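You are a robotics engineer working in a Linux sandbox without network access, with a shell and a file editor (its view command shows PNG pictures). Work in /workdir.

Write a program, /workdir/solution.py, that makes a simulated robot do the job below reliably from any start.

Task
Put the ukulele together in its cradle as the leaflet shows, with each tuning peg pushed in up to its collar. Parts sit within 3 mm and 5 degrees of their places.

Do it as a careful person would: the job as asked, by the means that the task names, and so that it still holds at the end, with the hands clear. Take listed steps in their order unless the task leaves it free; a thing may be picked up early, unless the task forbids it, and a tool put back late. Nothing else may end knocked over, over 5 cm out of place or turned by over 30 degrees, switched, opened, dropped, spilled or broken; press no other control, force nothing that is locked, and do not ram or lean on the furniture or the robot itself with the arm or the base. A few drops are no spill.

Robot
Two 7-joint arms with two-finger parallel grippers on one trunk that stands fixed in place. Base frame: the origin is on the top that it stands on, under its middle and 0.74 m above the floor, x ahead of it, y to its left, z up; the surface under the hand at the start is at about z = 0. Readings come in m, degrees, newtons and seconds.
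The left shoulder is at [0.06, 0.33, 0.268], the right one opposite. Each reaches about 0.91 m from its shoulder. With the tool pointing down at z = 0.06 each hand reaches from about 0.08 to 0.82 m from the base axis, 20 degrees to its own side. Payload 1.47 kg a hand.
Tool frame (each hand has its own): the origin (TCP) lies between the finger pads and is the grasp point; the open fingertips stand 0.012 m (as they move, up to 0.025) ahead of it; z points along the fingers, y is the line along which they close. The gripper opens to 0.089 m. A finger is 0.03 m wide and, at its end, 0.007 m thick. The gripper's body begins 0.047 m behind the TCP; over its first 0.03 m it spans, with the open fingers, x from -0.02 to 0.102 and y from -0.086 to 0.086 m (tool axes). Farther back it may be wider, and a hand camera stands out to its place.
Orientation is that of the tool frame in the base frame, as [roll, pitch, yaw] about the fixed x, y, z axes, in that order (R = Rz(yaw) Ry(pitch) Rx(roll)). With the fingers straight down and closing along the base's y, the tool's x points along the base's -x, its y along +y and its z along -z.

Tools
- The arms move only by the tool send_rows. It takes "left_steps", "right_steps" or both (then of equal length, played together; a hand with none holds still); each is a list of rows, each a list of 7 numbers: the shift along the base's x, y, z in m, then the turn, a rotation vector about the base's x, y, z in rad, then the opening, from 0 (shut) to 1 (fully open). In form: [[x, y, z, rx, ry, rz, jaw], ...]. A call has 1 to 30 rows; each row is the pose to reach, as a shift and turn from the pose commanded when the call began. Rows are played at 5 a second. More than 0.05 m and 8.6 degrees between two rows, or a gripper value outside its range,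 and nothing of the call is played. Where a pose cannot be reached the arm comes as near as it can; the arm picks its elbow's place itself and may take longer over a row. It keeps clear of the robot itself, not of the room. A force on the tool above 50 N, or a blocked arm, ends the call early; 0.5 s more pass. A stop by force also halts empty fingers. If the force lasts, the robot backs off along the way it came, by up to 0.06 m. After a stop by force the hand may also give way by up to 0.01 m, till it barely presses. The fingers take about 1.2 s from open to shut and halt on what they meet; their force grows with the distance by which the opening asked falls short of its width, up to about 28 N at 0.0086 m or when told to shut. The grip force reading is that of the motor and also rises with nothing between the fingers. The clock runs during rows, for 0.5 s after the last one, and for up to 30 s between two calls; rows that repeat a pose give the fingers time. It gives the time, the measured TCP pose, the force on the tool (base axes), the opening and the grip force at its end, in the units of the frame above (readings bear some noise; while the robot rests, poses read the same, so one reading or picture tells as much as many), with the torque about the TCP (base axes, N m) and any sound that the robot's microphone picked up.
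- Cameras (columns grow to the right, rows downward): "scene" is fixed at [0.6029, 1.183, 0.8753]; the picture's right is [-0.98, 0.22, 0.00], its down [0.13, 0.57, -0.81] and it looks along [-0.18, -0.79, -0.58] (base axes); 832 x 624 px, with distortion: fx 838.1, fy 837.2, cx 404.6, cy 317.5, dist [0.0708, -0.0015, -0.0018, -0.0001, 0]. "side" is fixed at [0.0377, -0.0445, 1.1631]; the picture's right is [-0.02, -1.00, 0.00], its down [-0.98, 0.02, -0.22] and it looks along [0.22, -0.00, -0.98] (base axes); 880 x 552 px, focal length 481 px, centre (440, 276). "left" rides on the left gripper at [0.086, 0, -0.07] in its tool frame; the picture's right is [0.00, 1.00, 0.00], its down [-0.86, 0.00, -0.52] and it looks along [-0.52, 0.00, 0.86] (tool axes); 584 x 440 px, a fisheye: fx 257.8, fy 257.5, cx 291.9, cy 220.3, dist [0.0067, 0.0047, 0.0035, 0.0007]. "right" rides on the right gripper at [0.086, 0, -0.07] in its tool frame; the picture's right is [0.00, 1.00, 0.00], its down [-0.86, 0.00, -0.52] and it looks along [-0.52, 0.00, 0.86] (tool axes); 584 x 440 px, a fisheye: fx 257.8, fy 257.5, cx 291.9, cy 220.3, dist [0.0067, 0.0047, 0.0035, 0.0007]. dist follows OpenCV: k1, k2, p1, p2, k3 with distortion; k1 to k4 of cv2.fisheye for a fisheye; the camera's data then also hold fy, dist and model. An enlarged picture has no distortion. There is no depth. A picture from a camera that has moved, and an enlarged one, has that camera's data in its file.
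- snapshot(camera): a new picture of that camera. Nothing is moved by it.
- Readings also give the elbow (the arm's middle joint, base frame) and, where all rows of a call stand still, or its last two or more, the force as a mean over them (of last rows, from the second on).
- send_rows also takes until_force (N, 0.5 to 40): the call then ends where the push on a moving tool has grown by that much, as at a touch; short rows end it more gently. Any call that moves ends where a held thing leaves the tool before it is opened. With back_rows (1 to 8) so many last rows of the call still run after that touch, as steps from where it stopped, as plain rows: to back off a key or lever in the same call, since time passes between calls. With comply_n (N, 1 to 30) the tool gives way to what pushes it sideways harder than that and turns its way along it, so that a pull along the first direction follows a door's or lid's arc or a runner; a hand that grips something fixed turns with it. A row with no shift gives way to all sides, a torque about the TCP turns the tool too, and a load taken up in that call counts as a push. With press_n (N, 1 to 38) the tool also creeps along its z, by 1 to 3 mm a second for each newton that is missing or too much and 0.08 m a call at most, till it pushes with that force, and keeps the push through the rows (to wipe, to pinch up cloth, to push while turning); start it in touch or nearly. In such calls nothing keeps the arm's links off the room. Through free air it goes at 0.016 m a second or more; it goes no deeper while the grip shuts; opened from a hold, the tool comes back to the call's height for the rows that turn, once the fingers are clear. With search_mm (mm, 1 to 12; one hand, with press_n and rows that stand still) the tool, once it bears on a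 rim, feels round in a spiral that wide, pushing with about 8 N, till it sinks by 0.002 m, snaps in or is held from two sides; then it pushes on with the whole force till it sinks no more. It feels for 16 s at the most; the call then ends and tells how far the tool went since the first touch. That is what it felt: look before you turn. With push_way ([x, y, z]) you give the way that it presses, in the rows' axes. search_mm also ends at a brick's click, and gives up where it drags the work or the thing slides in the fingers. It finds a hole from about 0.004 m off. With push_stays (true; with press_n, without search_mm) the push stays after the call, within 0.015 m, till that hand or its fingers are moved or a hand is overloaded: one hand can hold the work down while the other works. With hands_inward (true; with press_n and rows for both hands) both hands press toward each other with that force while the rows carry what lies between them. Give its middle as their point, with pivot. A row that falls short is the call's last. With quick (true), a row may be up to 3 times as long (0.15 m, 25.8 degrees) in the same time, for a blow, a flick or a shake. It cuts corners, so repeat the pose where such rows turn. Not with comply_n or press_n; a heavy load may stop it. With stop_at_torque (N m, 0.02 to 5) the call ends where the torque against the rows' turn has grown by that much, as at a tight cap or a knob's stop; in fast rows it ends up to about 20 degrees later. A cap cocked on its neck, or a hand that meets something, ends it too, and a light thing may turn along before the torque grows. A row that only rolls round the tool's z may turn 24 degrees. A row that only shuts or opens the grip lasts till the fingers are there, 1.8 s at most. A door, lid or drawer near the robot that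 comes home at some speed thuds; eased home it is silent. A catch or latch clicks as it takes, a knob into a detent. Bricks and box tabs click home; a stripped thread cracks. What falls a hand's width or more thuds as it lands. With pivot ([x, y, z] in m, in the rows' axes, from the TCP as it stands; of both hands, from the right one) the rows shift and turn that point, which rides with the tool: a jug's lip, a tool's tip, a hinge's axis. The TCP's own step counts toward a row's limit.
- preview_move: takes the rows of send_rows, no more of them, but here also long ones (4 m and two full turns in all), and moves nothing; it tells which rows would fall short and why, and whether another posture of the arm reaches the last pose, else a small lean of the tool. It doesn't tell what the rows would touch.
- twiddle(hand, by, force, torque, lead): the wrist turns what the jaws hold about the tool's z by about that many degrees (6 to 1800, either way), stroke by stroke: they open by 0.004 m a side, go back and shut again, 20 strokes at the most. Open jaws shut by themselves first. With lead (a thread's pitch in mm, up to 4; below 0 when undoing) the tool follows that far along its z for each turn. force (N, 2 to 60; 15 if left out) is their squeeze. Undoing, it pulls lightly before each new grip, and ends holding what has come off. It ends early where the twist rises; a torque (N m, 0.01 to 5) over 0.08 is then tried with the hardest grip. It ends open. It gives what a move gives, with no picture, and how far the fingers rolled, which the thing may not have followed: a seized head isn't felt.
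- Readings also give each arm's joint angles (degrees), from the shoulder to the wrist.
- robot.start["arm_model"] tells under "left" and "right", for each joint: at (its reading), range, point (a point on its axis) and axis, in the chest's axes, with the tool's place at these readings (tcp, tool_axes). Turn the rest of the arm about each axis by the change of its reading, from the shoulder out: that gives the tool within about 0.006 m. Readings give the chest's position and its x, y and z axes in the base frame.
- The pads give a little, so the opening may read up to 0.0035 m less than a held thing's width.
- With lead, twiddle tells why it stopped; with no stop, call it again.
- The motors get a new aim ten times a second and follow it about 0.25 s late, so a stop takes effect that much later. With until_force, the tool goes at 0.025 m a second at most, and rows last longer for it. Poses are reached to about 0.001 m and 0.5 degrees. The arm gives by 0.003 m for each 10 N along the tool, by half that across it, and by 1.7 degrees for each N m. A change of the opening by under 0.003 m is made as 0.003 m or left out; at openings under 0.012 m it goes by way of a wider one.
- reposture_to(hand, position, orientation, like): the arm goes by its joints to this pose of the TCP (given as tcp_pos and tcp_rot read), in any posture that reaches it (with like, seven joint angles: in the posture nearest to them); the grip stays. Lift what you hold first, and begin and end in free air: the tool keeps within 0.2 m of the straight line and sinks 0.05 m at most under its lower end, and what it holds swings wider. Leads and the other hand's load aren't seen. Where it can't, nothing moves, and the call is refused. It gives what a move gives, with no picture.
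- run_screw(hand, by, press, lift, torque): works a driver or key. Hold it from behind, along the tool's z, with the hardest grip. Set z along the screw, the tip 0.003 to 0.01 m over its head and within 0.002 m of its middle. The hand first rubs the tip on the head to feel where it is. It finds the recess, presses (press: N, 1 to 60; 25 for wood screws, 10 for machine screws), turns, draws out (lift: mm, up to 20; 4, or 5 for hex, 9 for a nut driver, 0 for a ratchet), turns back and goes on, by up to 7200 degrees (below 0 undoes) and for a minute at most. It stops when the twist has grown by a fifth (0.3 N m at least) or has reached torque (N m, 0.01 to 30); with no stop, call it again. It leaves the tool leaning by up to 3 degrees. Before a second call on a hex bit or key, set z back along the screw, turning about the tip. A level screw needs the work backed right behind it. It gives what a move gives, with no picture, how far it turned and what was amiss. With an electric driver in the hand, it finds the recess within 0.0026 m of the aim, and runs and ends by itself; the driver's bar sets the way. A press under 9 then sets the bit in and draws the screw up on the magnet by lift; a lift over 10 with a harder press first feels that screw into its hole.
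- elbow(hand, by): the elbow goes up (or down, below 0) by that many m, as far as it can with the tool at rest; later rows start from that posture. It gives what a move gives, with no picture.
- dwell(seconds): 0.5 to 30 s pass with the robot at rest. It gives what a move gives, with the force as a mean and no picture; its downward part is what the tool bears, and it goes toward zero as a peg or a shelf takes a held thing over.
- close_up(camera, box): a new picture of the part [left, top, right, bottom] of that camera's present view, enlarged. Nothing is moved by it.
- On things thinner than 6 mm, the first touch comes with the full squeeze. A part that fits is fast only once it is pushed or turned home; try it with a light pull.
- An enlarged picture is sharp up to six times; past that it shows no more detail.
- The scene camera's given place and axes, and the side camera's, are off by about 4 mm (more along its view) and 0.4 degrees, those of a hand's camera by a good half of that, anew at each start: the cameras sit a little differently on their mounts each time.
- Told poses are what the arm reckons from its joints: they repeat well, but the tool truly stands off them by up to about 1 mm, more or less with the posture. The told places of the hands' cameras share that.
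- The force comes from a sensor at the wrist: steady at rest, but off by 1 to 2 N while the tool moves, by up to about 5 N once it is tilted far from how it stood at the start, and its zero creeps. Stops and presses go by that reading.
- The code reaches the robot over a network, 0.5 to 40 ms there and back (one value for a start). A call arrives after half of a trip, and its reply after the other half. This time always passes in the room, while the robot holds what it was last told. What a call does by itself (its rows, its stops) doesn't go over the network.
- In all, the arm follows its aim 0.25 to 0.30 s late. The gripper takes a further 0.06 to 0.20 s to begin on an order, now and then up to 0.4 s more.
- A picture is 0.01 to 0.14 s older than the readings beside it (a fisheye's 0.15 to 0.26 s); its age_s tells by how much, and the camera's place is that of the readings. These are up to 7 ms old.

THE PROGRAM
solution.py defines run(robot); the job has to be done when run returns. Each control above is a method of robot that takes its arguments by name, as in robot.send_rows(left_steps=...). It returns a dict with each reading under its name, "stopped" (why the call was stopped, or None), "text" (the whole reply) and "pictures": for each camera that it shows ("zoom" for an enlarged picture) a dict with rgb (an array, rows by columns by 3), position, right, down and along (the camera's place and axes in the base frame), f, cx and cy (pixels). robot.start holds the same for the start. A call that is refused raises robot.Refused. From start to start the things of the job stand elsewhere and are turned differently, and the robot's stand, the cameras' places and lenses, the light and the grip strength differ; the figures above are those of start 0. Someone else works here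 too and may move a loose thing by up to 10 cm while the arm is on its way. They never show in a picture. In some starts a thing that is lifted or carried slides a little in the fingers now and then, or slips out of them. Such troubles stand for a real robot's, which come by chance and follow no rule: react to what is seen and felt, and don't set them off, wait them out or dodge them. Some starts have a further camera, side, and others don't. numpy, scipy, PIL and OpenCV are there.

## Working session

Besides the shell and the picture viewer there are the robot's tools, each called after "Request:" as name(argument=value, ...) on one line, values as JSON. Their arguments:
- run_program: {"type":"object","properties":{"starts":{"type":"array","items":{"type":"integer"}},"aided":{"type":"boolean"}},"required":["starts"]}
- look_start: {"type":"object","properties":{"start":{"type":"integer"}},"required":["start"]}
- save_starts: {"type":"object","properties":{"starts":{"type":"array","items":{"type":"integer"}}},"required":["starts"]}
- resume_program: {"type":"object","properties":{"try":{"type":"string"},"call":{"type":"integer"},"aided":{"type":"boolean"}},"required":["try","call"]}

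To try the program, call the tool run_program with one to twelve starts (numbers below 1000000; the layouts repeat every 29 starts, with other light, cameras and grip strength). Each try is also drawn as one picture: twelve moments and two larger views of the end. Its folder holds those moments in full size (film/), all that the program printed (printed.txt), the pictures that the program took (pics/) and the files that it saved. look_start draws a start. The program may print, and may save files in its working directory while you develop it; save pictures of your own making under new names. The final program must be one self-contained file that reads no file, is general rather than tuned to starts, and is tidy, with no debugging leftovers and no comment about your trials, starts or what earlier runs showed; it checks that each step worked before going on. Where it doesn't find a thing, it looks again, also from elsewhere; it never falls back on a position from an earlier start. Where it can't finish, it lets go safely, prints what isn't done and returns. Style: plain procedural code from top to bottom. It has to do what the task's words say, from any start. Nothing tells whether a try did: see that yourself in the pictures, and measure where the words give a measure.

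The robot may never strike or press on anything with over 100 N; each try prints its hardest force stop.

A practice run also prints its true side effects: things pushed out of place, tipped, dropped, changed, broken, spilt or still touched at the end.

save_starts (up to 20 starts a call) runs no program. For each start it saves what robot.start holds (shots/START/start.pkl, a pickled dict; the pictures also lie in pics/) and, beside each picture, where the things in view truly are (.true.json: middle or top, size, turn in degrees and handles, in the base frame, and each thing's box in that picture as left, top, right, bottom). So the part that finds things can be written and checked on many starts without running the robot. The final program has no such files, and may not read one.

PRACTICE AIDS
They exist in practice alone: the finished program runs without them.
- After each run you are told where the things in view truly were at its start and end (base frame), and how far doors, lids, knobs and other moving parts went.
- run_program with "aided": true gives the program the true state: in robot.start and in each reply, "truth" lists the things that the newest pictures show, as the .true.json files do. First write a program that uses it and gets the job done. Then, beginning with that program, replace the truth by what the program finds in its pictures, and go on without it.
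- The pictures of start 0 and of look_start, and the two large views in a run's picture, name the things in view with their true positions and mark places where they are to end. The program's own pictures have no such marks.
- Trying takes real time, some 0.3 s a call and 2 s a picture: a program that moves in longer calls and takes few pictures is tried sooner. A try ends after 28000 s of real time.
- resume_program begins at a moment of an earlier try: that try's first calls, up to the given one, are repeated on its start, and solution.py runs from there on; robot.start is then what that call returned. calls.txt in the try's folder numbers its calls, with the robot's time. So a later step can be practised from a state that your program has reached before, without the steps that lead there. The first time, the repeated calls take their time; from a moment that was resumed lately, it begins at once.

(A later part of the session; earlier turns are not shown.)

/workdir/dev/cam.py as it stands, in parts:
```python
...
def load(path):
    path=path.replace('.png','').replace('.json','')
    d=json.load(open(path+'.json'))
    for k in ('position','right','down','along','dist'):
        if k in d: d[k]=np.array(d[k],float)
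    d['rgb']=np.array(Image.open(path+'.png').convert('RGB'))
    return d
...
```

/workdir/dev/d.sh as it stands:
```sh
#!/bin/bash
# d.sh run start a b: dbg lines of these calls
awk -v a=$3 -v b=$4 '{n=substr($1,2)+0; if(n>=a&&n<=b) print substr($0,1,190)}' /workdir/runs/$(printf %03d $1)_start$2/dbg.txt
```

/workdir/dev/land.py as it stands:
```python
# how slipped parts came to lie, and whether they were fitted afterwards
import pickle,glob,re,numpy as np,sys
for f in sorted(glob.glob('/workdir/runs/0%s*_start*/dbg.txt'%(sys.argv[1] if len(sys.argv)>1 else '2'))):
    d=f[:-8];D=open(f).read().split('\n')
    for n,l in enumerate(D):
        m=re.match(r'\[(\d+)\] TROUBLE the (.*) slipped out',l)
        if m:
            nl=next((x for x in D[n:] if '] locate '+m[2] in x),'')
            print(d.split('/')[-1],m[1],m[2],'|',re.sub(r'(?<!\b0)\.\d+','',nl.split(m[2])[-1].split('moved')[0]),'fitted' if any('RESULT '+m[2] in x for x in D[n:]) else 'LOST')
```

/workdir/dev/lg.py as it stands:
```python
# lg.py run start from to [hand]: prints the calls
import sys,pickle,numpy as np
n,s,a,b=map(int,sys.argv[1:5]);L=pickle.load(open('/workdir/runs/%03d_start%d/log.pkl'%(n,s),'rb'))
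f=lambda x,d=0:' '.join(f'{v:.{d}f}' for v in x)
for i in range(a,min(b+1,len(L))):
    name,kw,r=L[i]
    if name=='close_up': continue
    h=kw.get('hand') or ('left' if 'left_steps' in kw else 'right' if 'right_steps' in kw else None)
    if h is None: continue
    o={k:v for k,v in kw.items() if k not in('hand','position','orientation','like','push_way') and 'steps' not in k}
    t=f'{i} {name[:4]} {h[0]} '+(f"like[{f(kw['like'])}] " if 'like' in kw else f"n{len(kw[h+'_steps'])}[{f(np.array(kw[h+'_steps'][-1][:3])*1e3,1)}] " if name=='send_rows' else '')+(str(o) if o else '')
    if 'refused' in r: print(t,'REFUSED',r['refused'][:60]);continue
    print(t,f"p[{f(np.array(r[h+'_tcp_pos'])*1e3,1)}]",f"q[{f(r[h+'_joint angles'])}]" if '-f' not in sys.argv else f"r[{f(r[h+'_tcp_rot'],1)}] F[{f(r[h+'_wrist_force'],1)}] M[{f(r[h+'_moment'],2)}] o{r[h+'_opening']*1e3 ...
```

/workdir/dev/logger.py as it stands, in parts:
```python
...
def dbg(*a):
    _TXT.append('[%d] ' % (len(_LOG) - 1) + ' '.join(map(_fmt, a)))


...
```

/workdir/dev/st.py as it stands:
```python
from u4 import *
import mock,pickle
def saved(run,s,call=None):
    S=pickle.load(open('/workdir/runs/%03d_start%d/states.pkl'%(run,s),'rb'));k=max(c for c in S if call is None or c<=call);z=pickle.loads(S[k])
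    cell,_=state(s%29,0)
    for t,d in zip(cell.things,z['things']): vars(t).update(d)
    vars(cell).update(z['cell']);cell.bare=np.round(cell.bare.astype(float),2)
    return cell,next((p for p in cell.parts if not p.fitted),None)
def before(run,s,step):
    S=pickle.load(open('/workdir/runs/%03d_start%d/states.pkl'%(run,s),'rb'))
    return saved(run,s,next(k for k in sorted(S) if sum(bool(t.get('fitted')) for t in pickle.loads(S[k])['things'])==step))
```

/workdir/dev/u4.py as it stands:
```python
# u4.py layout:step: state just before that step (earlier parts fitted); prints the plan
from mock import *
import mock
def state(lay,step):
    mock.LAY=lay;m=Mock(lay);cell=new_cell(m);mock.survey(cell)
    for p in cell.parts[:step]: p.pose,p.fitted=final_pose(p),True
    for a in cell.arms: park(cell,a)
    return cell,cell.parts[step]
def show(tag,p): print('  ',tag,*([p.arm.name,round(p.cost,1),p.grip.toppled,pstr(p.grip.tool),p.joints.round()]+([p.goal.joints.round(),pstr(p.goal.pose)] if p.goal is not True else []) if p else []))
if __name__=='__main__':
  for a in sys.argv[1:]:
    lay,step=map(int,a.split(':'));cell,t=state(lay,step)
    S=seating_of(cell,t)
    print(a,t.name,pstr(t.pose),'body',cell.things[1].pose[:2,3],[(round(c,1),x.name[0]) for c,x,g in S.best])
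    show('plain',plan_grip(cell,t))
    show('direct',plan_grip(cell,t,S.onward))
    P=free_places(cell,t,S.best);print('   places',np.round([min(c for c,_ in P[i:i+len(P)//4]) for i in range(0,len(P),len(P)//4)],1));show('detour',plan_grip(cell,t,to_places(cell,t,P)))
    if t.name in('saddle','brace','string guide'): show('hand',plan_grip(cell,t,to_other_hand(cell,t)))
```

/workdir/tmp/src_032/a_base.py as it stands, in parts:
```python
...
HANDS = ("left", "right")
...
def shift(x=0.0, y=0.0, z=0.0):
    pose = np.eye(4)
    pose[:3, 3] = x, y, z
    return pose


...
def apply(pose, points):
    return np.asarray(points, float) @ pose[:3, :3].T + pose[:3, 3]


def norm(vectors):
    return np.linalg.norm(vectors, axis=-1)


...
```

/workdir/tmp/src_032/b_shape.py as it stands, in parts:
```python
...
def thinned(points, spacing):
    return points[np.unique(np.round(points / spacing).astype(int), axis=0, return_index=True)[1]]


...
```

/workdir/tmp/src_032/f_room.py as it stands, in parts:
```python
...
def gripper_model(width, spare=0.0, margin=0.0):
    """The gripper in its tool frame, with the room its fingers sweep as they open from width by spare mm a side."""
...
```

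```bash
cd /workdir/dev; cat > u31.py <<'E'
from st import *
import re,glob
def tool(h,r):
    T=shift(*r[h+'_tcp_pos']);T[:3,:3]=Rotation.from_euler('xyz',r[h+'_tcp_rot'],degrees=True).as_matrix();return T
G=thinned(gripper_model(89).skin,0.004)
def rad(h,r,S,pts):
    P=apply(tool(h,r),pts);best=None
    for s in S:
        d=norm(P[:,:2]-s[:2]);d[P[:,2]>0.2]=1;i=d.argmin()
        if best is None or d[i]<best[0]/1e3: best=(d[i]*1e3,P[i,2]*1e3,np.round(pts[i]*1e3),round(np.degrees(np.arctan2(*(P[i,:2]-s[:2])[::-1]))),'LR'[int(s[1]<0)])
    return best
ok=[]
for f in sorted(glob.glob('/workdir/runs/0[23]*/log.pkl')):
    L=pickle.load(open(f,'rb'))
    if 'arm_model' not in L[0][2]: continue
    S=[np.add(L[0][2]['arm_model'][h]['point'][0],L[0][2]['chest position']) for h in HANDS]
    mine=[]
    for i,(n,kw,r) in enumerate(L):
        if n!='send_rows' or 'left_tcp_pos' not in r: continue
        h='left' if 'left_steps' in kw else 'right'
        if min(norm(np.array(r[h+'_tcp_pos'][:2])-s[:2]) for s in S)>0.22: continue
        a=rad(h,r,S,G)
        if 'meet the robot' in r.get('text',''):
            b=rad(h,r,S,thinned(gripper_model(round(r[h+'_opening']*1e3)).skin,0.004))
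            print(f[14:26],i,h[0],np.round(np.array(r[h+'_tcp_pos'])*1e3),'open %.0f z%.0f'%a[:2],*a[2:],'| actual %.0f z%.0f'%b[:2],*b[2:],round(r[h+'_opening']*1e3))
        else: mine.append((a[0],f[14:26],i,h[0],np.round(np.array(r[h+'_tcp_pos'])*1e3),round(a[1]),*a[2:],round(r[h+'_opening']*1e3)))
    if mine: ok.append(min(mine,key=lambda x:x[0]))
for o in sorted(ok,key=lambda x:x[0])[:22]: print('ok %.0f'%o[0],*o[1:])
E
python u31.py 2>&1 | cut -c1-200
```

```text
023_start117 623 r [ 167. -370.   55.] open 87 z53 [-15.  44.  10.] -43 R | actual 82 z42 [-15.  30.  23.] -33 R 45
023_start117 627 r [ 166. -369.   47.] open 86 z46 [-15.  44.  10.] -44 R | actual 83 z35 [-15.  25.  22.] -30 R 36
023_start117 629 r [ 167. -369.   81.] open 87 z80 [-15.  44.  10.] -43 R | actual 83 z69 [-15.  25.  22.] -29 R 36
023_start117 631 r [ 167. -369.   87.] open 87 z86 [-15.  44.  10.] -43 R | actual 83 z75 [-15.  25.  22.] -30 R 36
023_start117 652 r [ 165. -370.  104.] open 86 z103 [-15.  44.  10.] -44 R | actual 82 z92 [-15.  25.  22.] -30 R 36
026_start175 634 l [ 175. -351.   55.] open 59 z106 [-19. -86. -48.] 35 R | actual 73 z95 [-19. -50. -36.] 5 R 15
026_start175 652 l [ 175. -349.   55.] open 60 z104 [-19. -83. -45.] 33 R | actual 73 z95 [-19. -50. -36.] 6 R 15
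026_start175 670 l [ 174. -350.   55.] open 59 z104 [-19. -83. -45.] 32 R | actual 72 z95 [-19. -50. -36.] 6 R 15
026_start190 192 l [ 182. -406.   51.] open 55 z114 [  4. -86. -66.] -23 R | actual 90 z125 [  1. -52. -77.] -23 R 19
026_start190 210 l [ 182. -406.   52.] open 55 z105 [ -6.  87. -57.] -24 R | actual 90 z89 [-10.  52. -42.] -24 R 19
032_start242 196 l [ 174. -412.   54.] open 51 z127 [  7. -87. -77.] -26 R | actual 86 z127 [  8. -52. -77.] -24 R 19
032_start242 213 l [ 186. -384.   56.] open 50 z119 [-17. -86. -60.] -23 R | actual 85 z124 [-19. -52. -65.] -24 R 19
032_start242 230 l [ 174. -412.   54.] open 51 z114 [-13.  87. -66.] -24 R | actual 86 z99 [-17.  52. -52.] -24 R 19
032_start242 247 l [ 184. -390.   56.] open 51 z131 [ 15.  87. -73.] -23 R | actual 86 z131 [ 15.  52. -73.] -24 R 19
032_start242 248 l [ 184. -389.   56.] open 51 z130 [ 15.  87. -73.] -23 R | actual 86 z131 [ 15.  52. -73.] -23 R 19
032_start242 265 l [ 187. -385.   55.] open 52 z111 [-13. -87. -53.] -22 R | actual 87 z95 [-10. -52. -38.] -23 R 19
032_start242 266 l [ 187. -385.   56.] open 52 z111 [-13. -87. -53.] -22 R | actual 87 z95 [-10. -52. -38.] -23 R 19
032_start242 284 l [ 174. -412.   54.] open 51 z125 [-10.  87. -76.] -24 R | actual 86 z110 [-14.  52. -61.] -24 R 19
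032_start242 301 l [ 184. -390.   57.] open 51 z131 [ 15.  87. -73.] -24 R | actual 86 z125 [ 14.  52. -67.] -24 R 19
032_start242 317 l [ 180. -399.   57.] open 51 z115 [ -2. -86. -60.] -24 R | actual 86 z92 [  6. -52. -38.] -23 R 19
032_start242 318 l [ 180. -398.   56.] open 51 z112 [ -2. -87. -57.] -25 R | actual 86 z92 [  3. -52. -38.] -25 R 19
032_start242 335 l [ 179. -402.   61.] open 51 z130 [-19. -87. -68.] -23 R | actual 86 z130 [-19. -52. -69.] -23 R 19
032_start242 352 l [ 185. -390.   53.] open 54 z109 [ 11.  87. -53.] -25 R | actual 88 z91 [  3.  52. -38.] -22 R 19
ok 49 027_start209 523 l [  16. -202.   65.] 140 [-10. -87. -76.] 105 R 6
ok 50 032_start242 262 l [ 188. -378.   84.] 136 [-19. -87. -49.] -20 R 19
ok 55 026_start190 228 l [ 174. -423.   29.] 99 [ 19. -87. -77.] -25 R 18
ok 57 023_start117 92 r [ 125. -216.  129.] 188 [ 19. -87. -49.] 37 R 18
ok 58 026_start175 672 l [ 174. -351.  128.] 177 [-19. -83. -45.] 33 R 15
ok 67 023_start118 326 l [ 194. -250.   28.] 105 [-19.  87. -77.] 30 R 33
ok 68 022_start91/ 393 r [  63. -213.   37.] 36 [-15.  51.  10.] 74 R 39
ok 72 032_start235 373 l [ 195. -392.   50.] 102 [ 19.  87. -49.] -1 R 67
ok 73 024_start171 435 l [ 165. -206.   82.] 158 [ 19.  87. -77.] 53 R 33
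ok 79 027_start204 199 l [ 150. -217.   83.] 143 [-19.  87. -49.] 26 R 19
ok 80 024_start150 213 l [ 176. -258.   29.] 81 [-19. -87. -49.] 68 R 18
ok 80 027_start208 194 l [ 176. -258.   53.] 105 [-19. -87. -49.] 68 R 19
ok 81 027_start217 564 l [ 195. -287.   48.] 198 [ -38.   50. -150.] 8 R 66
ok 81 023_start131 320 l [ 176. -330.   47.] 131 [-55.  13. -72.] -6 R 66
ok 81 023_start116 265 l [ 190. -291.   56.] 166 [ -55.  -16. -110.] 8 R 57
ok 81 026_start179 174 l [ 176. -257.   52.] 105 [-19. -87. -49.] 68 R 19
ok 82 026_start178 527 l [  56. -211.   64.] 148 [-55. -16. -72.] 88 R 4
ok 82 022_start102 256 l [ 178. -332.   52.] 136 [-55.  16. -72.] -9 R 66
ok 84 023_start120 380 r [  56. -209.   34.] 118 [-55. -16. -72.] 88 R 4
ok 84 024_start167 1277 l [ 217. -393.  133.] 181 [ 19. -87. -49.] -10 R 63
ok 85 022_start101 279 l [ 194. -288.   57.] 167 [ -55.  -16. -110.] 23 R 58
ok 85 026_start194 236 l [ 229. -289.  127.] 198 [ 19.  87. -73.] 19 R 13
```

```bash
cd /workdir/src; cat k_fit.py; grep -n "SMALL" *.py | head
```

```text
# ---------------------------------------------------------------- fitting a part

SEATED = 1.5
SLIDING = "string guide", "peg"
HEADSTOCK_WIDTH = 56.1
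STAND_OFF = 0.007
LOOSE_HOST = spread((2.5, 2.5, 0.7), (0.2, 0.2, 0.5))
KNOWN_HOST = spread(0.2, 0.07)


def nearest_seat(thing, pose=None):
    """Of the like poses in which a part may be seated, the one that is turned least from a pose, by default its own."""
    return min((seat for _, seat in seats_of(thing)), key=lambda seat: gap(seat, thing.pose if pose is None else pose)[1])


def still_out(thing):
    """How far, in mm, the part has yet to go in at the joint that lags most."""
    return np.max((apply(nearest_seat(thing), thing.joints) - apply(thing.pose, thing.joints)) @ way_in(thing)) / MM


def off_line(thing):
    """How far, in mm, the middle of a part is from the line along which it goes in."""
    return norm(np.cross(apply(nearest_seat(thing), thing.kind.middle) - centre_of(thing), way_in(thing))) / MM


def started(thing):
    """Whether the part is in line with its seat and some way in."""
    return off_line(thing) < 4 and gap(nearest_seat(thing), thing.pose)[1] < 10 and -3 < still_out(thing) < thing.depth - 2.5


def at_hole(thing):
    """Whether the part is a peg that stands where, unless it is held, only its hole can bear it."""
    return thing.name == "peg" and off_line(thing) < 8 and abs(still_out(thing)) < thing.depth + 12


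def in_slot(thing):
    """Whether the part is the string guide and stands in its slot, along which it is free to slide."""
    upright = gap(nearest_seat(thing), thing.pose)[1] < 10
    return thing.name == "string guide" and upright and off_line(thing) < 16 and abs(still_out(thing)) < SEATED


def is_home(thing):
    return started(thing) and still_out(thing) < SEATED and not (in_slot(thing) and off_line(thing) > SEATED)


def tool_at(arm, out):
    """The pose of the tool that holds its load in line with the seat, so many mm out of it."""
    return shift(*-way_in(arm.load) * out * MM) @ nearest_seat(arm.load, arm.goal.pose) @ inv(arm.hold)


def note_pose(cell, thing, pose):
    """Give a thing a new pose; the parts fitted to it go along."""
    for part in cell.things:
        if part.host is thing and part.fitted:
            note_pose(cell, part, pose @ inv(thing.pose) @ part.pose)
    thing.pose = pose


def follow_neck(cell, peg, views):
    """Measure the neck at a peg's hole. It swings in the cradle, and one edge of its slots is much like the next."""
    neck, screens = peg.host, screens_for(cell, peg.host, peg)
    poses = [neck.pose] + [neck.host.home @ turn("z", swing) @ neck.seat for swing in np.linspace(*both(1.5), 7)]
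    best = best_fit([guess_of(neck.kind.model, pose, LOOSE_HOST, pose @ peg.seat) for pose in poses], views, screens)
    dbg("neck", best.score, step_between(final_pose(peg), best.pose @ peg.seat) / spread(1, 1))
    if best.score < FAINT:
        raise RuntimeError("the headstock cannot be made out")
    note_pose(cell, neck, best.pose)


def measure_joint(cell, thing, views, guess=None):
    """Measure a part and what it goes into in the same views; gives the part's edge score.

    A host that was seen well before the part hid it keeps its place, unless another one fits clearly better.
    """
    if thing.name == "peg":
        follow_neck(cell, thing, views)
    host, joint = thing.host, shift(*apply(nearest_seat(thing), thing.joints).mean(axis=0))
    guess, screens, options = guess or guess_of(thing.kind.model, thing.pose, spread(2.5, 3)), screens_for(cell, thing, host), []
    for handicap, doubt in [(0, KNOWN_HOST)] * thing.host_known + [(0.08, LOOSE_HOST)]:
        seen_host, seen_part = refit([guess_of(host.kind.model, host.pose, doubt, joint), guess], views, screens)
        options.append((handicap - max(seen_host.score, SURE - 0.1), seen_host, seen_part))
        if seen_host.score > 0.7:
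            break
    _, seen_host, seen_part = cheapest(options)
    dbg("sight", len(views), (*[each[1].score for each in options], seen_part.score), "host", step_between(joint, seen_host.pose @ inv(host.pose) @ joint) / spread(1, 1), "part", step_between(thing.pose, seen_part.pose) / spread(1, 1))
    dbg_show("host", views, seen_host.model, seen_host.pose, screens)
    dbg_show("part", views, seen_part.model, seen_part.pose, screens)
    if seen_host.score > FAINT:
        note_pose(cell, host, seen_host.pose)
    if seen_host.score > SURE and thing.name != "peg":
        thing.host_known = True
    if seen_part.score > FAINT:
        thing.pose = seen_part.pose
    return seen_part.score


def sight_seat(cell, arms, thing):
    """Measure a part at its seat, from the working hand and the watching one."""
    arm, seat = arms[0], nearest_seat(thing)
    around = (thing.joints[:, None] + np.array(corners(both(30), both(30), [0])) * MM).reshape(-1, 3)
    close = np.vstack([apply(thing.pose, around), apply(seat, around)])
    whole = np.vstack([close, apply(thing.pose, thing.kind.hull)])
    views = [picture(cell, each, points) for each in arms for points in ([close, whole] if thing.name == "neck" else [whole])]
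    if measure_joint(cell, thing, views, arm.load and guess_in_hand(arm)) < FAINT:
        raise RuntimeError(f"the {thing.name} cannot be made out at its seat")
    arm.hold = inv(arm.tool) @ thing.pose


def examine(cell, parts):
    """Look at some parts that ought to be at their seats from all round, and note which of them are home."""
    views = circle_over(cell, cell.arms, np.vstack([apply(part.pose, part.kind.hull) + 0.015 * np.array(corner)
                                                    for part in parts for corner in corners(both(1), both(1), [0])]))
    for part in parts:
        if part.name in SLIDING:
            slid = [guess_of(part.kind.model, part.pose @ shift_mm(x), spread(1.5, 1)) for x in range(-15, 16, 3)]
            part.pose = best_fit(slid, views, screens_for(cell, part)).pose
        part.host_known = False
        part.strayed = measure_joint(cell, part, views) < FAINT + 0.1
        part.fitted = not part.strayed and is_home(part)
        dbg("examined", part.name, part.fitted, still_out(part), step_between(np.eye(4), inv(nearest_seat(part)) @ part.pose) / spread(1, 1))


def bring_to_seat(cell, arm):
    """Carry the load to its seat, which is measured from the side first, since the load may hide it."""
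    thing = arm.load
    step_aside(cell, arm, tool_at(arm, thing.depth + 8), arm.goal.joints)
    sight_seat(cell, [arm], thing)
    move(cell, arm, raised(arm, tool_at(arm, thing.depth + 8)))


def with_watcher(cell, arm, thing, posture):
    """The working hand, and the other one if it could be brought to watch the seat."""
    points = thing.kind.model.point
    near = apply(nearest_seat(thing), thinned(points[cdist(points, thing.joints).min(axis=1) < 0.03], 0.005))
    watcher = other_arm(cell, arm)
    make_way_for(cell, thing)
    park(cell, watcher)
    return [arm, watcher] if watch(cell, watcher, near - way_in(thing) * (thing.depth + 4) * MM, posture) else [arm]


def feel_about(cell, arm, radius):
    """Slide the load round in a spiral under a light push, so that it finds its way down."""
    turns = np.linspace(0, 6 * np.pi, 27)
    spiral = np.c_[np.cos(turns), np.sin(turns)] * np.linspace(0.3, radius, 27)[:, None] * MM
    send(cell, arm, np.pad(spiral, ((0, 3), (0, 4))), press_n=3, push_way=[0, 0, -1])


def lower_in(cell, arms, thing):
    """Lower the held part into its seat; where it catches, feel about, and failing that lift it and aim anew."""
    arm = arms[0]
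    for trial in range(5):
        for out in 12, 4:
            move(cell, arm, tool_at(arm, thing.depth + out), 5)
            sight_seat(cell, arms, thing)
        glide(cell, arm, tool_at(arm, thing.depth + 2), 1)
        for out, enough in (thing.depth - 4.5, thing.depth - 2.3), (-3, SEATED):
            glide(cell, arm, tool_at(arm, out), 0.7, until_force=3 + trial)
            dbg("fed", still_out(thing), "of", thing.depth, step_between(nearest_seat(thing), thing.pose) / spread(1, 1))
            if still_out(thing) > enough:
                feel_about(cell, arm, 1.2 + 0.3 * trial)
                dbg("felt", still_out(thing), arm.force)
            sight_seat(cell, arms, thing)
            dbg("seen", still_out(thing), step_between(nearest_seat(thing), thing.pose) / spread(1, 1))
            if still_out(thing) > enough:
                break
        else:
            return
        glide(cell, arm, shift_mm(z=thing.depth + 6 - still_out(thing)) @ arm.aim, 2)
    raise RuntimeError(f"the {thing.name} does not go in")


def centre_over(cell, arms, thing):
    """Hold a loosely fitting part in the mouth of its hole, clear of the wall all round, so that it sinks in by itself."""
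    arm = arms[0]
    for out in thing.depth + 12, thing.depth + 4:
        move(cell, arm, tool_at(arm, out), 5)
        sight_seat(cell, arms, thing)
    unloaded = arm.force[2]
    glide(cell, arm, tool_at(arm, thing.drop), 0.7, until_force=3)
    sight_seat(cell, arms, thing)
    for nudge in range(30):
        if off_line(thing) < 0.1 + 0.006 * nudge:
            break
        step = 0.4 * step_between(arm.tool, tool_at(arm, thing.drop)) + cell.chance.normal(0, spread(0.08, 0.04))
        step[2] += 0.3 * MM * beyond(arm.force[2] - unloaded, 1.5)
        send(cell, arm, [step, step])
    dbg("centred", nudge, step_between(nearest_seat(thing), thing.pose) / spread(1, 1))
    if off_line(thing) > 1 or still_out(thing) > thing.depth - 0.5:
        raise RuntimeError(f"the {thing.name} does not go in")


def square_up(cell, guide, place):
    """Slide the string guide, and the fretboard beside it, to a place, by closing the fingers almost to its length."""
    opening = np.ptp(guide.kind.hull[:, 0]) / MM + 1
    tools = [place @ turn("z", side) @ shift_mm(z=fingertip(opening) - 8.3) @ POINTING_DOWN for side in both(90)]
    make_way_for(cell, guide)
    _, joints, arm, tool = cheapest((*comfort(cell, arm, tool), arm, tool) for arm in cell.arms for tool in tools)
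    park(cell, other_arm(cell, arm))
    set_jaw(cell, arm, opening + 2 * gap(guide.pose, place)[0] + 16)
    travel(cell, arm, shift(z=0.02) @ tool, joints)
    glide(cell, arm, tool, 2, until_force=4)
    if gap(arm.tool, tool)[0] < 3:
        set_jaw(cell, arm, opening)
        set_jaw(cell, arm, opening + 14)
        note_pose(cell, guide.host, shift(*(place - nearest_seat(guide))[:3, 3]) @ guide.host.pose)
        guide.pose = nearest_seat(guide)
    move(cell, arm, shift(z=0.03) @ tool)


def straighten(cell, guide):
    """Pushing the pegs in swings the neck in the cradle and lets the string guide walk; bring both back in line."""
    examine(cell, [guide])
    seat = nearest_seat(guide)
    if in_slot(guide) and not guide.strayed:
        square_up(cell, guide, seat @ shift((inv(seat) @ final_pose(guide))[0, 3]))


# ---------------------------------------------------------------- the pegs

@functools.lru_cache(maxsize=None)
def stances(flat):
    """Poses of the tool, as (handicap, pose), whose shut fingers stand against the y-z plane from the side of +x.

    Against a flat face, a corner of the fingertips will do too.
    """
    options = []
    for heading, along, outward in itertools.product((0, 90, 180, 270), range(-60, 61, 15), (0, 16)):
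        axes = turn("y", outward) @ turn("x", along) @ turn("z", heading) @ POINTING_DOWN @ shift_mm(z=8 - fingertip(0))
        fingers = apply(axes, gripper_model(0).skin) / MM
        options.append((abs(along) / 40 + outward / 14, shift_mm(-fingers[np.abs(fingers[:, 2]) < 5, 0].min()) @ axes))
        if flat:
            axes = turn("y", 16) @ axes @ turn("z", 45)
            corner = cheapest(apply(axes, np.multiply(corners(both(15), both(7), [fingertip(0)]), MM)))
            options.append((abs(along) / 40 + 1.5, shift(*-corner - 2 * MM * UP) @ axes))
    return by_cost(options)


def stance(cell, arm, faces, beside, obstacles):
    """The best way to stand shut fingers against one of some faces, each given by a frame whose x points out of it.

    beside lists postures of the other arm. Gives (cost, joints above the place, face, tool pose).
    """
    best = np.inf, None, None, None
    for face, (handicap, against) in itertools.product(faces, stances(len(faces) > 1)):
        pose, near = face @ against, face @ shift(STAND_OFF) @ against
        cost = handicap + 2 * (face is not faces[0]) + 0.7 * (gap(arm.tool, pose)[1] > 5) + 4 * balks_at(cell, arm, pose)
        strain, joints = best_posture(cell, arm, pose, beside=beside) if cost < best[0] else (np.inf, None)
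        if cost + strain < best[0]:
            cost += crowding(cell, obstacles, shift(z=-0.004) @ near, 0, 0)
            above, lifted = best_posture(cell, arm, shift(z=0.07) @ near, joints, beside)
            if cost + max(strain, above) < best[0] and bend_between(joints, lifted) < 45:
                best = cost + max(strain, above), lifted, face, pose
    return best


def stand_back(cell, arms):
    """Take the hands off the faces that they stand against, so that they do not drag the neck along as they leave."""
    steps = [np.outer(np.minimum(np.arange(1, 8) / 5, 1), np.r_[arm.way_back, 0, 0, 0]) for arm in arms]
    for arm in arms:
        arm.way_back = np.zeros(3)
    if np.any(steps):
        send(cell, arms[0], *steps)


def stand_against(cell, arm, peg, faces, beside):
    """Stand shut fingers lightly against one of some faces; gives the pose that the tool aimed at."""
    cost, joints, face, pose = stance(cell, arm, faces, beside, obstacles_near(cell, peg, nearest_seat(peg)))
    if cost == np.inf:
        raise RuntimeError(f"the {arm.name} hand has no room at the headstock")
    dbg("stance", arm.name, cost, pstr(inv(face) @ pose), joints.round())
    near = shift(*face[:3, 0] * STAND_OFF) @ pose
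    set_jaw(cell, arm, 0)
    if np.any(np.greater(gap(arm.tool, near), (6, 4))):
        travel(cell, arm, shift(z=0.02) @ near, joints)
        move(cell, arm, near, 5)
    arm.way_back = face[:3, 0] * STAND_OFF
    glide(cell, arm, pose, 1, until_force=4)
    return pose


def far_faces(cell, peg):
    """Where a peg may be backed, the neck being in line with the body: on the peg opposite, else on the headstock."""
    face = final_pose(peg) @ shift_mm(HEADSTOCK_WIDTH)
    face[2, 3] = (peg.host.pose @ peg.seat)[2, 3]
    if any(other.fitted and other.seat[0, 3] == peg.seat[0, 3] for other in named(cell, "peg")):
        return [face @ shift(-peg.kind.hull[:, 0].min())]
    return [face @ shift_mm(y=y) for y in (0, -18, 18)]


def squeeze(cell, arms, peg, distance, most, post=None):
    """Push a peg in by a distance (mm), or till it is home, while the other hand bears the push instead of the cradle.

    The arms give way like springs, so both are steered by their readings and unwound together afterwards.
    If the backing hand has a post, the hands first carry the headstock till it stands there.
    """
    push, starts, rests = np.r_[way_in(peg), 0, 0, 0], [arm.aim for arm in arms], [arm.force for arm in arms]
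    aims, yielded, out, slack, station, sliding = starts, np.zeros((2, 6)), still_out(peg), 0, 0, peg.hardest_push
    for _ in range(70):
        gone = np.array([step_between(start, arm.tool) for start, arm in zip(starts, arms)])
        felt = np.pad(np.subtract([arm.force for arm in arms], rests), ((0, 0), (0, 3)))
        closed, force, backing = (gone[0] - gone[1]) @ push / MM, -felt[0] @ push, felt[1] @ push
        slack = min(closed, 6) if min(force - 2, backing - 1) < 0 else slack
        sliding = max(sliding, force) if closed - slack < out - 1.5 else sliding
        peg.hardest_push = max(peg.hardest_push, force)
        dbg("squeeze", closed - slack, force, backing, gone[1, :3] / MM, felt[:, 1:3].ravel())
        if closed - slack > distance or force > min(most, sliding + 6):
            break
        give = 0.4 * np.clip(beyond(force - backing, 0.7), *both(3.5)) * (abs(station) < 8)
        station -= give
        yielded = np.clip(yielded + 0.2 * MM * beyond(felt - np.outer(felt @ push, push), 1.2), *both(1.5 * MM))
        wanted = np.outer([closed + station, station], push * MM) + yielded
        steps = np.outer([1.4 - give, -0.4], push * MM) + 0.6 * (wanted - gone)
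        aims = list(map(nudged, aims, steps))
        if send(cell, arms[0], *[np.outer([0.5, 1], step) for step in steps]):
            aims, post = [arm.tool for arm in arms], None
            break
    shares = np.minimum(np.arange(1, 13) / 10, 1)
    if post is not None:
        step = np.clip(step_between(arms[1].tool, post), *both(spread((6, 6, 0), 0)))
        aims = [nudged(aim, step) for aim in aims]
        send(cell, arms[0], np.outer(shares, step), np.outer(shares, step))
        dbg("carried", step[:2] / MM, arms[0].force, arms[1].force)
    send(cell, arms[0], *[np.outer(shares, step_between(aim, arm.tool)) for aim, arm in zip(aims, arms)])
    dbg("unwound", arms[0].force, arms[1].force)


def start_peg(cell, arms, peg):
    """Push the held peg part of the way in; the fingers' grip is too weak for the rest."""
    arm, backer = arms
    move(cell, arm, tool_at(arm, peg.depth + 8), 8)
    stand_against(cell, backer, peg, far_faces(cell, peg), [arm.joints, arm.goal.joints])
    sight_seat(cell, arms, peg)
    first_hold = arm.hold
    for _ in range(4):
        if not started(peg):
            move(cell, arm, tool_at(arm, peg.depth + 3), 3)
            sight_seat(cell, arms, peg)
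            glide(cell, arm, tool_at(arm, peg.depth), 1)
        squeeze(cell, arms, peg, 7, 25)
        sight_seat(cell, arms, peg)
        dbg("seen", still_out(peg), step_between(nearest_seat(peg), peg.pose) / spread(1, 1))
        if still_out(peg) < 15 or gap(first_hold, arm.hold)[0] > 3:
            break
    if not started(peg):
        raise RuntimeError("the peg does not go in")


def press_home(cell, arms, peg):
    """Push a started peg home by the end of its button, between the shut fingers of both hands.

    Before they let go, the hands bring the neck back in line with the cradle.
    """
    (arm, backer), neck = arms, peg.host
    end = neck.pose @ peg.seat @ shift(peg.kind.hull[:, 0].min() - still_out(peg) * MM) @ turn("z", 180)
    crept = neck.pose[:3, 0] * (step_between(final_pose(neck), neck.pose)[:3] @ neck.pose[:3, 0])
    stand_back(cell, arms)
    stand_against(cell, arm, peg, [end], backer.joints)
    post = stand_against(cell, backer, peg, far_faces(cell, peg), arm.joints)
    squeeze(cell, arms, peg, still_out(peg) + 5, 40, shift(*-beyond(crept, MM)) @ post)
    note_pose(cell, neck, final_pose(neck))
    peg.pose = nearest_seat(peg)
    stand_back(cell, arms)
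    for each in arms:
        move(cell, each, shift(z=0.04) @ each.tool)


d_look.py:5:SMALL = 0.13
d_look.py:110:    for heading in range(0, 360, 60 if kind.size < SMALL else 180):
d_look.py:118:    views, tries = [unexplained(view, screens) for view in views], 60 if fallen or kind.size < SMALL else 12
j_pick.py:202:        back = [(0, pose) for pose in thing.taken_from[:1] if kind.size > SMALL and max(gap(pose, thing.pose)) > 20]
```

```bash
cd /workdir/dev; ./d.sh 32 235 772 780; python lg.py 32 235 772 779 | cut -c1-200; echo; ./d.sh 32 239 1005 1140 | cut -c1-150| grep -v resting; python lg.py 32 239 1030 1040 | cut -c1-200; python land.py 3 | tail -20
```

```text
[772] REFUSED reposture_to it found no way there; nothing moved
[774] REFUSED reposture_to it found no way there; nothing moved
[778] TROUBLE the left arm did not arrive: None @ install/install/start_peg/stand_against/move/balk
772 repo l like[35 19 14 119 71 36 42]  REFUSED it found no way there; nothing moved
773 repo l like[26 14 13 115 62 46 36]  p[439.6 -115.2 201.6] q[23 14 16 116 61 45 37] 
774 repo l like[35 19 14 119 71 36 42]  REFUSED it found no way there; nothing moved
775 send l n7[-67.6 -46.7 -65.7]  p[372.6 -161.5 136.7] q[32 19 18 119 70 36 42] 
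777 send l n5[-0.2 -0.4 -61.8]  p[372.8 -163.1 74.9] q[32 28 19 117 76 32 32] 
778 send l n7[-0.1 0.3 -20.0]  p[374.4 -162.4 60.4] q[32 30 19 116 76 31 30] 
779 send l n6[0.5 -0.1 76.4]  p[372.6 -162.6 131.6] q[32 20 18 119 70 35 41] 

[1006] SAYS stopped in row 25 (right hand): touch
[1008] plan peg left True 5.18 0.0 21 30.0 [-19.5 0.0 20.93][180.0 0.0 180.0] [72.0 13.0 3.0 139.0 -1.0 28.0 16.0]
[1021] locate peg 0.81 [161.46 -58.84 5.85][-0.24 -2.89 119.8] moved [2.0 2.82]
[1021] plan peg left True 6.06 0.35 21 30.0 [-19.5 0.0 21.93][180.0 0.0 180.0] [79.0 14.0 -4.0 136.0 3.0 32.0 12.0]
[1026] grasped 21.2 21 [0.2 -1.0 -0.3]
[1028] held 0.91 [0.4 -0.49 0.46 -0.09 0.38 0.23]
[1033] neck 0.58 [3.13 0.36 -1.25 -0.02 0.08 0.52]
[1033] sight 1 [0.83 0.9] host [-0.24 -0.12 -0.21 0.04 0.11 -0.05] part [0.51 -0.25 -0.13 0.04 0.15 -0.14]
[1035] stance right 7.75 [15.27 -11.46 11.02][-157.93 -42.82 74.59] [162.0 67.0 -95.0 150.0 25.0 78.0 124.0]
[1036] TROUBLE the right arm has no clear way @ install/install/start_peg/stand_against/travel/fly/route/balk
[1043] SAYS stopped in row 24 (left hand): touch
[1050] plan peg right True 6.28 0.35 21 30.0 [-19.5 0.0 21.93][180.0 0.0 180.0] [67.0 -10.0 -1.0 170.0 6.0 18.0 120.0]
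[1058] locate peg 0.77 [161.57 -58.37 5.97][-1.86 -2.92 120.08] moved [1.31 1.53]
[1058] plan peg left True 5.25 0.35 21 30.0 [-19.5 0.0 21.93][180.0 0.0 180.0] [77.0 15.0 -2.0 136.0 -1.0 33.0 16.0]
[1071] locate peg 0.79 [161.39 -58.34 6.03][-2.1 -2.99 120.23] moved [0.19 0.29]
[1071] plan peg left True 5.06 0.35 21 30.0 [-19.5 0.0 21.93][180.0 0.0 180.0] [79.0 15.0 -4.0 136.0 -1.0 33.0 16.0]
[1076] grasped 21.2 21 [-0.1 -0.9 -0.3]
[1078] held 0.9 [0.52 -0.77 0.66 -1.75 0.2 -0.27]
[1083] neck 0.58 [2.16 0.2 -0.63 0.09 0.05 0.37]
[1083] sight 1 [0.8 0.87] host [-0.7 -0.39 -0.63 0.01 0.15 -0.02] part [0.37 -0.71 -0.07 -0.29 0.17 -0.22]
[1085] stance right 7.6 [25.98 -14.04 7.79][-120.0 16.0 0.0] [151.0 47.0 -82.0 141.0 5.0 82.0 -124.0]
[1086] TROUBLE the right arm has no clear way @ install/install/start_peg/stand_against/travel/fly/route/balk
[1093] SAYS stopped in row 23 (left hand): touch
[1100] plan peg left True 5.89 0.35 21 30.0 [-19.5 0.0 21.93][180.0 0.0 180.0] [78.0 15.0 -2.0 136.0 -1.0 33.0 16.0]
[1109] locate peg 0.81 [161.73 -56.91 5.9][0.14 -3.21 120.05] moved [1.86 1.94]
[1109] plan peg left True 5.96 0.35 21 30.0 [-19.5 0.0 21.93][180.0 0.0 180.0] [77.0 14.0 -2.0 137.0 3.0 32.0 12.0]
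[1114] grasped 21.2 21 [-0.3 -0.9 -0.2]
[1116] held 0.91 [1.2 -0.63 0.5 0.03 0.95 -0.29]
[1121] neck 0.61 [1.84 -0.17 -0.85 0.08 0.08 0.36]
[1121] sight 1 [0.82 0.91] host [-0.5 -0.28 -0.46 0.03 0.13 -0.02] part [0.43 -0.64 0.29 0.08 0.15 -0.23]
[1123] stance right 7.66 [25.98 -14.04 7.79][120.0 -16.0 180.0] [151.0 47.0 -82.0 141.0 5.0 82.0 56.0]
[1124] TROUBLE the right arm has no clear way @ install/install/start_peg/stand_against/travel/fly/route/balk
[1131] SAYS stopped in row 20 (left hand): touch
[1138] plan peg right True 5.72 0.0 21 30.0 [-19.5 0.0 20.93][180.0 0.0 180.0] [72.0 -10.0 -7.0 169.0 5.0 19.0 120.0]
1030 repo l like[53 25 1 98 -1 57 55]  p[403.8 -130.5 141.6] q[52 25 2 98 -1 57 55] 
1032 send l n3[0.2 0.2 0.2]  p[405.1 -129.6 142.4] q[52 25 2 99 -1 57 55] 
1034 send l n5[0.8 -70.1 0.1]  p[405.4 -200.2 142.5] q[55 37 3 80 -2 64 59] 
1035 send l n12[0.0 0.0 -73.2]  p[405.3 -199.9 69.0] q[55 42 3 84 -2 55 59] 
1036 send r n3[0.0 0.0 0.0]  p[363.8 -330.2 512.2] q[0 -22 -0 90 -0 112 -0] 
1037 send r n3[0.0 0.0 0.0]  p[363.8 -330.2 512.0] q[0 -22 -0 90 -0 112 -0] 
1038 send l n23[20.0 0.2 -0.1] {'until_force': 4} p[425.0 -200.2 69.4] q[53 44 3 80 -2 56 57] 
1039 send l n5[-0.3 -0.3 73.1]  p[425.2 -200.3 142.5] q[53 39 3 76 -2 65 57] 
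1040 repo l like[103 -1 -28 132 0 52 15]  p[171.4 -75.8 142.7] q[94 -0 -19 132 0 52 14] 
```

```bash
cd /workdir/dev; cat > u32.py <<'E'
import glob,re
rows=[]
for f in sorted(glob.glob('/workdir/runs/02[5-9]*/dbg.txt')+glob.glob('/workdir/runs/03*/dbg.txt')):
    L=[l for l in open(f) if 'SAYS' not in l and 'REFUSED' not in l]
    for a,b in zip(L,L[1:]):
        m=re.match(r'\[(\d+)\] stance (\w+) ([\d.]+) .*\[(.*)\]$',a.strip())
        if m: rows.append((float(m[3]),f[14:26],m[1],m[2][0],m[4].replace('.0',''),b.split('@')[0][-32:] if 'TROUBLE' in b else ''))
import numpy as np
print(len(rows),np.histogram([r[0] for r in rows],range(0,14))[0])
for r in sorted(rows,reverse=True):
    if r[0]>6 or r[-1]: print(*r)
E
python u32.py; ./d.sh 32 243 925 945 | cut -c1-150; python lg.py 32 243 928 944 | cut -c1-170;  python lg.py 32 250 920 934 | cut -c1-170; sed -n '/^def circle_over/,/^def /p' ../src/h_survey.py
```

```text
199 [21 39 45 27 18 10 11 15 13  0  0  0  0]
8.89 032_start249 761 l 46 26 7 110 73 35 44 
8.78 032_start235 767 l 32 21 18 119 71 35 40 e left arm did not arrive: None 
8.73 027_start209 648 r -10 -8 -11 158 57 73 -60 
8.73 027_start204 774 r -4 -7 -17 157 56 72 -60 
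8.71 026_start194 807 r -11 -8 -10 158 57 73 -60 
8.69 027_start225 692 r -9 -8 -11 158 57 73 -60 
8.69 027_start211 706 r -8 -8 -12 158 57 72 -60 
8.68 032_start235 641 l 27 16 19 125 72 38 36 
8.26 032_start250 836 r 10 6 -27 143 56 80 -44 
8.1 026_start179 806 r 14 7 -30 142 56 80 -44 
8.08 027_start209 811 r -48 9 21 142 39 85 -76 
8.07 026_start178 864 r 13 6 -30 143 56 80 -44 
8.03 026_start190 875 r 9 6 -26 142 56 80 -44 
7.97 032_start239 769 r -30 13 13 136 48 82 -72 
7.97 027_start225 872 r -59 -5 30 153 52 79 -64 
7.92 032_start253 837 r -24 12 10 138 50 81 -72 
7.92 027_start211 899 r -59 -5 30 153 52 79 -64 
7.91 027_start204 984 r -58 -4 29 153 52 79 -64 
7.86 032_start249 631 r -0 35 46 105 -33 106 92 
7.75 032_start239 1035 r 162 67 -95 150 25 78 124  the right arm has no clear way 
7.74 027_start209 1119 r 11 -48 67 163 9 78 -124 
7.7 027_start204 1282 r 11 -48 68 163 9 77 -124 
7.67 026_start194 977 r -57 -5 28 153 52 79 -64 
7.66 032_start239 1123 r 151 47 -82 141 5 82 56  the right arm has no clear way 
7.66 027_start211 1208 r 12 -46 66 162 7 77 -32 
7.6 032_start239 1085 r 151 47 -82 141 5 82 -124  the right arm has no clear way 
7.46 032_start251 769 l 33 29 14 108 66 49 -36 
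7.41 032_start243 865 r -24 12 10 138 50 81 108 
6.94 027_start217 1097 l 46 32 -2 97 52 61 68 
6.6 032_start249 896 l 46 17 27 144 7 -27 144 
6.56 032_start250 1111 r 17 -38 48 162 -2 63 -120 
6.37 026_start194 1189 r 35 -41 41 165 -1 71 -112 
6.35 027_start217 1229 l 116 7 -43 146 16 -4 144 
6.28 032_start235 817 l 34 29 13 107 66 49 -36 
6.09 027_start209 978 r 35 -41 40 165 -1 70 -112 
6.09 026_start194 1143 r 35 -41 41 165 -1 70 -112  right arm did not arrive: None 
6.07 026_start179 646 r 26 -3 -23 146 52 63 64 
6.07 026_start178 700 r 21 -4 -18 146 52 63 64 
6.01 027_start211 1255 r 19 -38 57 162 -1 77 -24 
2.65 032_start253 1030 l 93 5 -22 137 53 14 112 E the left arm has no clear way 
[925] squeeze 5.3 6.0 5.9 [-0.4 -0.19 0.37] [0.0 0.1 -0.6 0.5]
[926] squeeze 5.3 7.2 6.4 [-0.1 0.01 -0.03] [-0.2 0.1 -1.6 2.0]
[927] squeeze 9.5 5.5 5.9 [-0.8 0.01 0.07] [-0.1 -0.1 -0.2 1.1]
[928] squeeze 9.7 6.7 6.5 [-0.5 0.31 0.27] [0.3 0.0 -1.6 1.2]
[929] squeeze 9.8 8.5 7.8 [-0.1 0.21 0.37] [0.2 0.1 -0.7 0.0]
[930] squeeze 9.6 9.2 8.19 [0.6 0.11 0.37] [0.9 0.1 0.3 2.0]
[931] squeeze 9.61 10.3 10.09 [0.7 0.01 0.67] [0.7 0.0 0.8 1.2]
[932] squeeze 9.5 11.2 11.6 [0.2 0.01 0.67] [-0.5 0.0 -0.2 0.9]
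[933] squeeze 9.6 12.4 12.3 [0.2 0.01 0.77] [-0.6 0.1 0.0 0.5]
[934] squeeze 9.5 14.1 14.2 [0.2 -0.09 0.37] [-0.5 0.1 -0.3 1.2]
[935] carried [-0.26 0.15] [-13.5 -0.2 0.4] [13.3 -0.6 2.1]
[936] unwound [-0.8 0.3 0.4] [0.7 -0.2 1.9]
[940] TROUBLE the left arm has no clear way @ install/install/examine/circle_over/park/fly/route/balk
928 send l n2[1.8 -0.2 -0.2]  p[253.2 -201.8 64.0] q[68 30 2 105 -0 46 70] 
929 send l n2[1.7 -0.1 0.1]  p[253.7 -201.9 64.1] q[68 30 2 104 -0 46 70] 
930 send l n2[1.4 0.0 0.1]  p[254.2 -202.2 63.9] q[69 30 1 105 -1 45 70] 
931 send l n2[0.8 0.2 0.2]  p[254.3 -202.5 63.7] q[69 30 1 105 -1 45 70] 
932 send l n2[0.9 0.4 0.3]  p[253.7 -202.2 64.5] q[68 30 2 105 -1 45 70] 
933 send l n2[1.2 0.2 -0.2]  p[253.8 -202.2 64.3] q[68 30 2 105 -1 45 70] 
934 send l n2[1.2 0.2 -0.0]  p[253.7 -202.1 63.8] q[68 30 2 105 -1 45 70] 
935 send l n12[-0.3 0.2 0.0]  p[253.6 -202.0 63.9] q[68 30 2 105 -1 45 70] 
936 send l n12[-10.3 -1.3 -1.0]  p[254.2 -201.7 64.2] q[69 30 1 104 -1 46 70] 
937 send l n7[-7.0 0.0 0.0]  p[247.6 -201.8 64.4] q[69 30 2 105 -1 46 71] 
938 send l n4[0.5 0.3 40.5]  p[247.9 -201.3 104.2] q[69 26 2 104 -1 51 71] 
939 send r n4[-0.4 -0.3 39.6]  p[378.6 -184.7 92.9] q[37 22 -6 115 -9 85 -19] 
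940 send l n3[0.2 0.3 22.7]  p[248.1 -201.3 127.5] q[69 24 2 103 -1 54 71] 
941 send r n4[-0.2 -0.2 38.2]  p[378.6 -184.9 131.2] q[37 18 -6 113 -9 90 -19] 
942 repo r like[0 -22 0 90 0 112 0]  p[364.9 -329.3 511.7] q[0 -22 -0 90 0 112 0] 
944 send r n3[0.0 0.0 0.0]  p[363.3 -329.6 512.7] q[0 -22 -0 90 0 112 0] 
920 send l n2[1.4 0.0 -0.2]  p[250.6 -202.4 64.9] q[69 30 1 105 -1 45 70] 
921 send l n2[1.2 0.0 -0.0]  p[250.9 -202.7 64.6] q[69 30 1 104 -0 46 70] 
922 send l n2[1.2 0.2 0.2]  p[251.2 -202.7 64.9] q[69 30 1 105 -0 46 70] 
923 send l n2[1.0 0.2 -0.0]  p[251.1 -202.8 65.0] q[69 30 1 105 -0 46 70] 
924 send l n2[1.0 0.3 -0.1]  p[251.1 -203.0 64.4] q[69 30 1 105 -1 45 71] 
925 send l n12[-0.5 0.4 0.0]  p[250.7 -202.7 64.5] q[69 30 1 105 -1 46 71] 
926 send l n12[-19.5 -4.0 -1.9]  p[250.9 -202.9 64.7] q[69 30 1 104 -1 46 71] 
927 send l n7[-7.0 0.0 -0.0]  p[244.1 -203.1 64.6] q[70 30 1 105 -1 46 72] 
928 send l n4[0.5 0.2 40.3]  p[244.2 -202.3 104.9] q[70 26 1 104 -1 51 71] 
929 send r n4[-0.5 -0.3 39.7]  p[375.7 -185.2 94.0] q[39 22 -7 115 -9 85 -19] 
930 send l n3[0.1 0.3 22.3]  p[244.7 -202.5 127.5] q[70 24 2 102 -1 54 71] 
931 send r n4[-0.1 -0.2 37.9]  p[375.1 -185.0 132.2] q[39 18 -7 114 -9 90 -19] 
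932 repo r like[0 -22 0 90 0 112 0]  p[362.8 -330.5 512.5] q[0 -22 -0 90 -0 112 0] 
934 send r n3[0.0 0.0 0.0]  p[363.3 -330.3 512.4] q[0 -22 -0 90 0 112 0] 
def circle_over(cell, arms, points):
    """Views of the points from three sides, taken by whichever of the arms gets there best."""
    tours = []
    for arm in arms:
        stops = []
        for side in (60, 180, 300):
            options = []
            for veer, x, y in itertools.product((0, -25, 25), *[(0, -0.05, 0.05, -0.14, 0.14)] * 2):
                pose = looking(*points.mean(axis=0)[:2] + (x, y), 0.26, side + veer)
                options.append((best_posture(cell, arm, pose)[0] + abs(veer) / 50 + 20 * np.hypot(x, y), pose))
            stops.append(cheapest(options))
        tours.append((sum(cost for cost, _ in stops), arm, stops))
    _, arm, stops = cheapest(tours)
    park(cell, other_arm(cell, arm))
    del cell.views[sum(map(len, LOOKOUTS.values())):-9]
    for _, pose in stops:
        travel(cell, arm, pose)
        cell.views.append(picture(cell, arm, points))
    return cell.views[-len(stops):]


def calibrate_cameras(cell, body):
```

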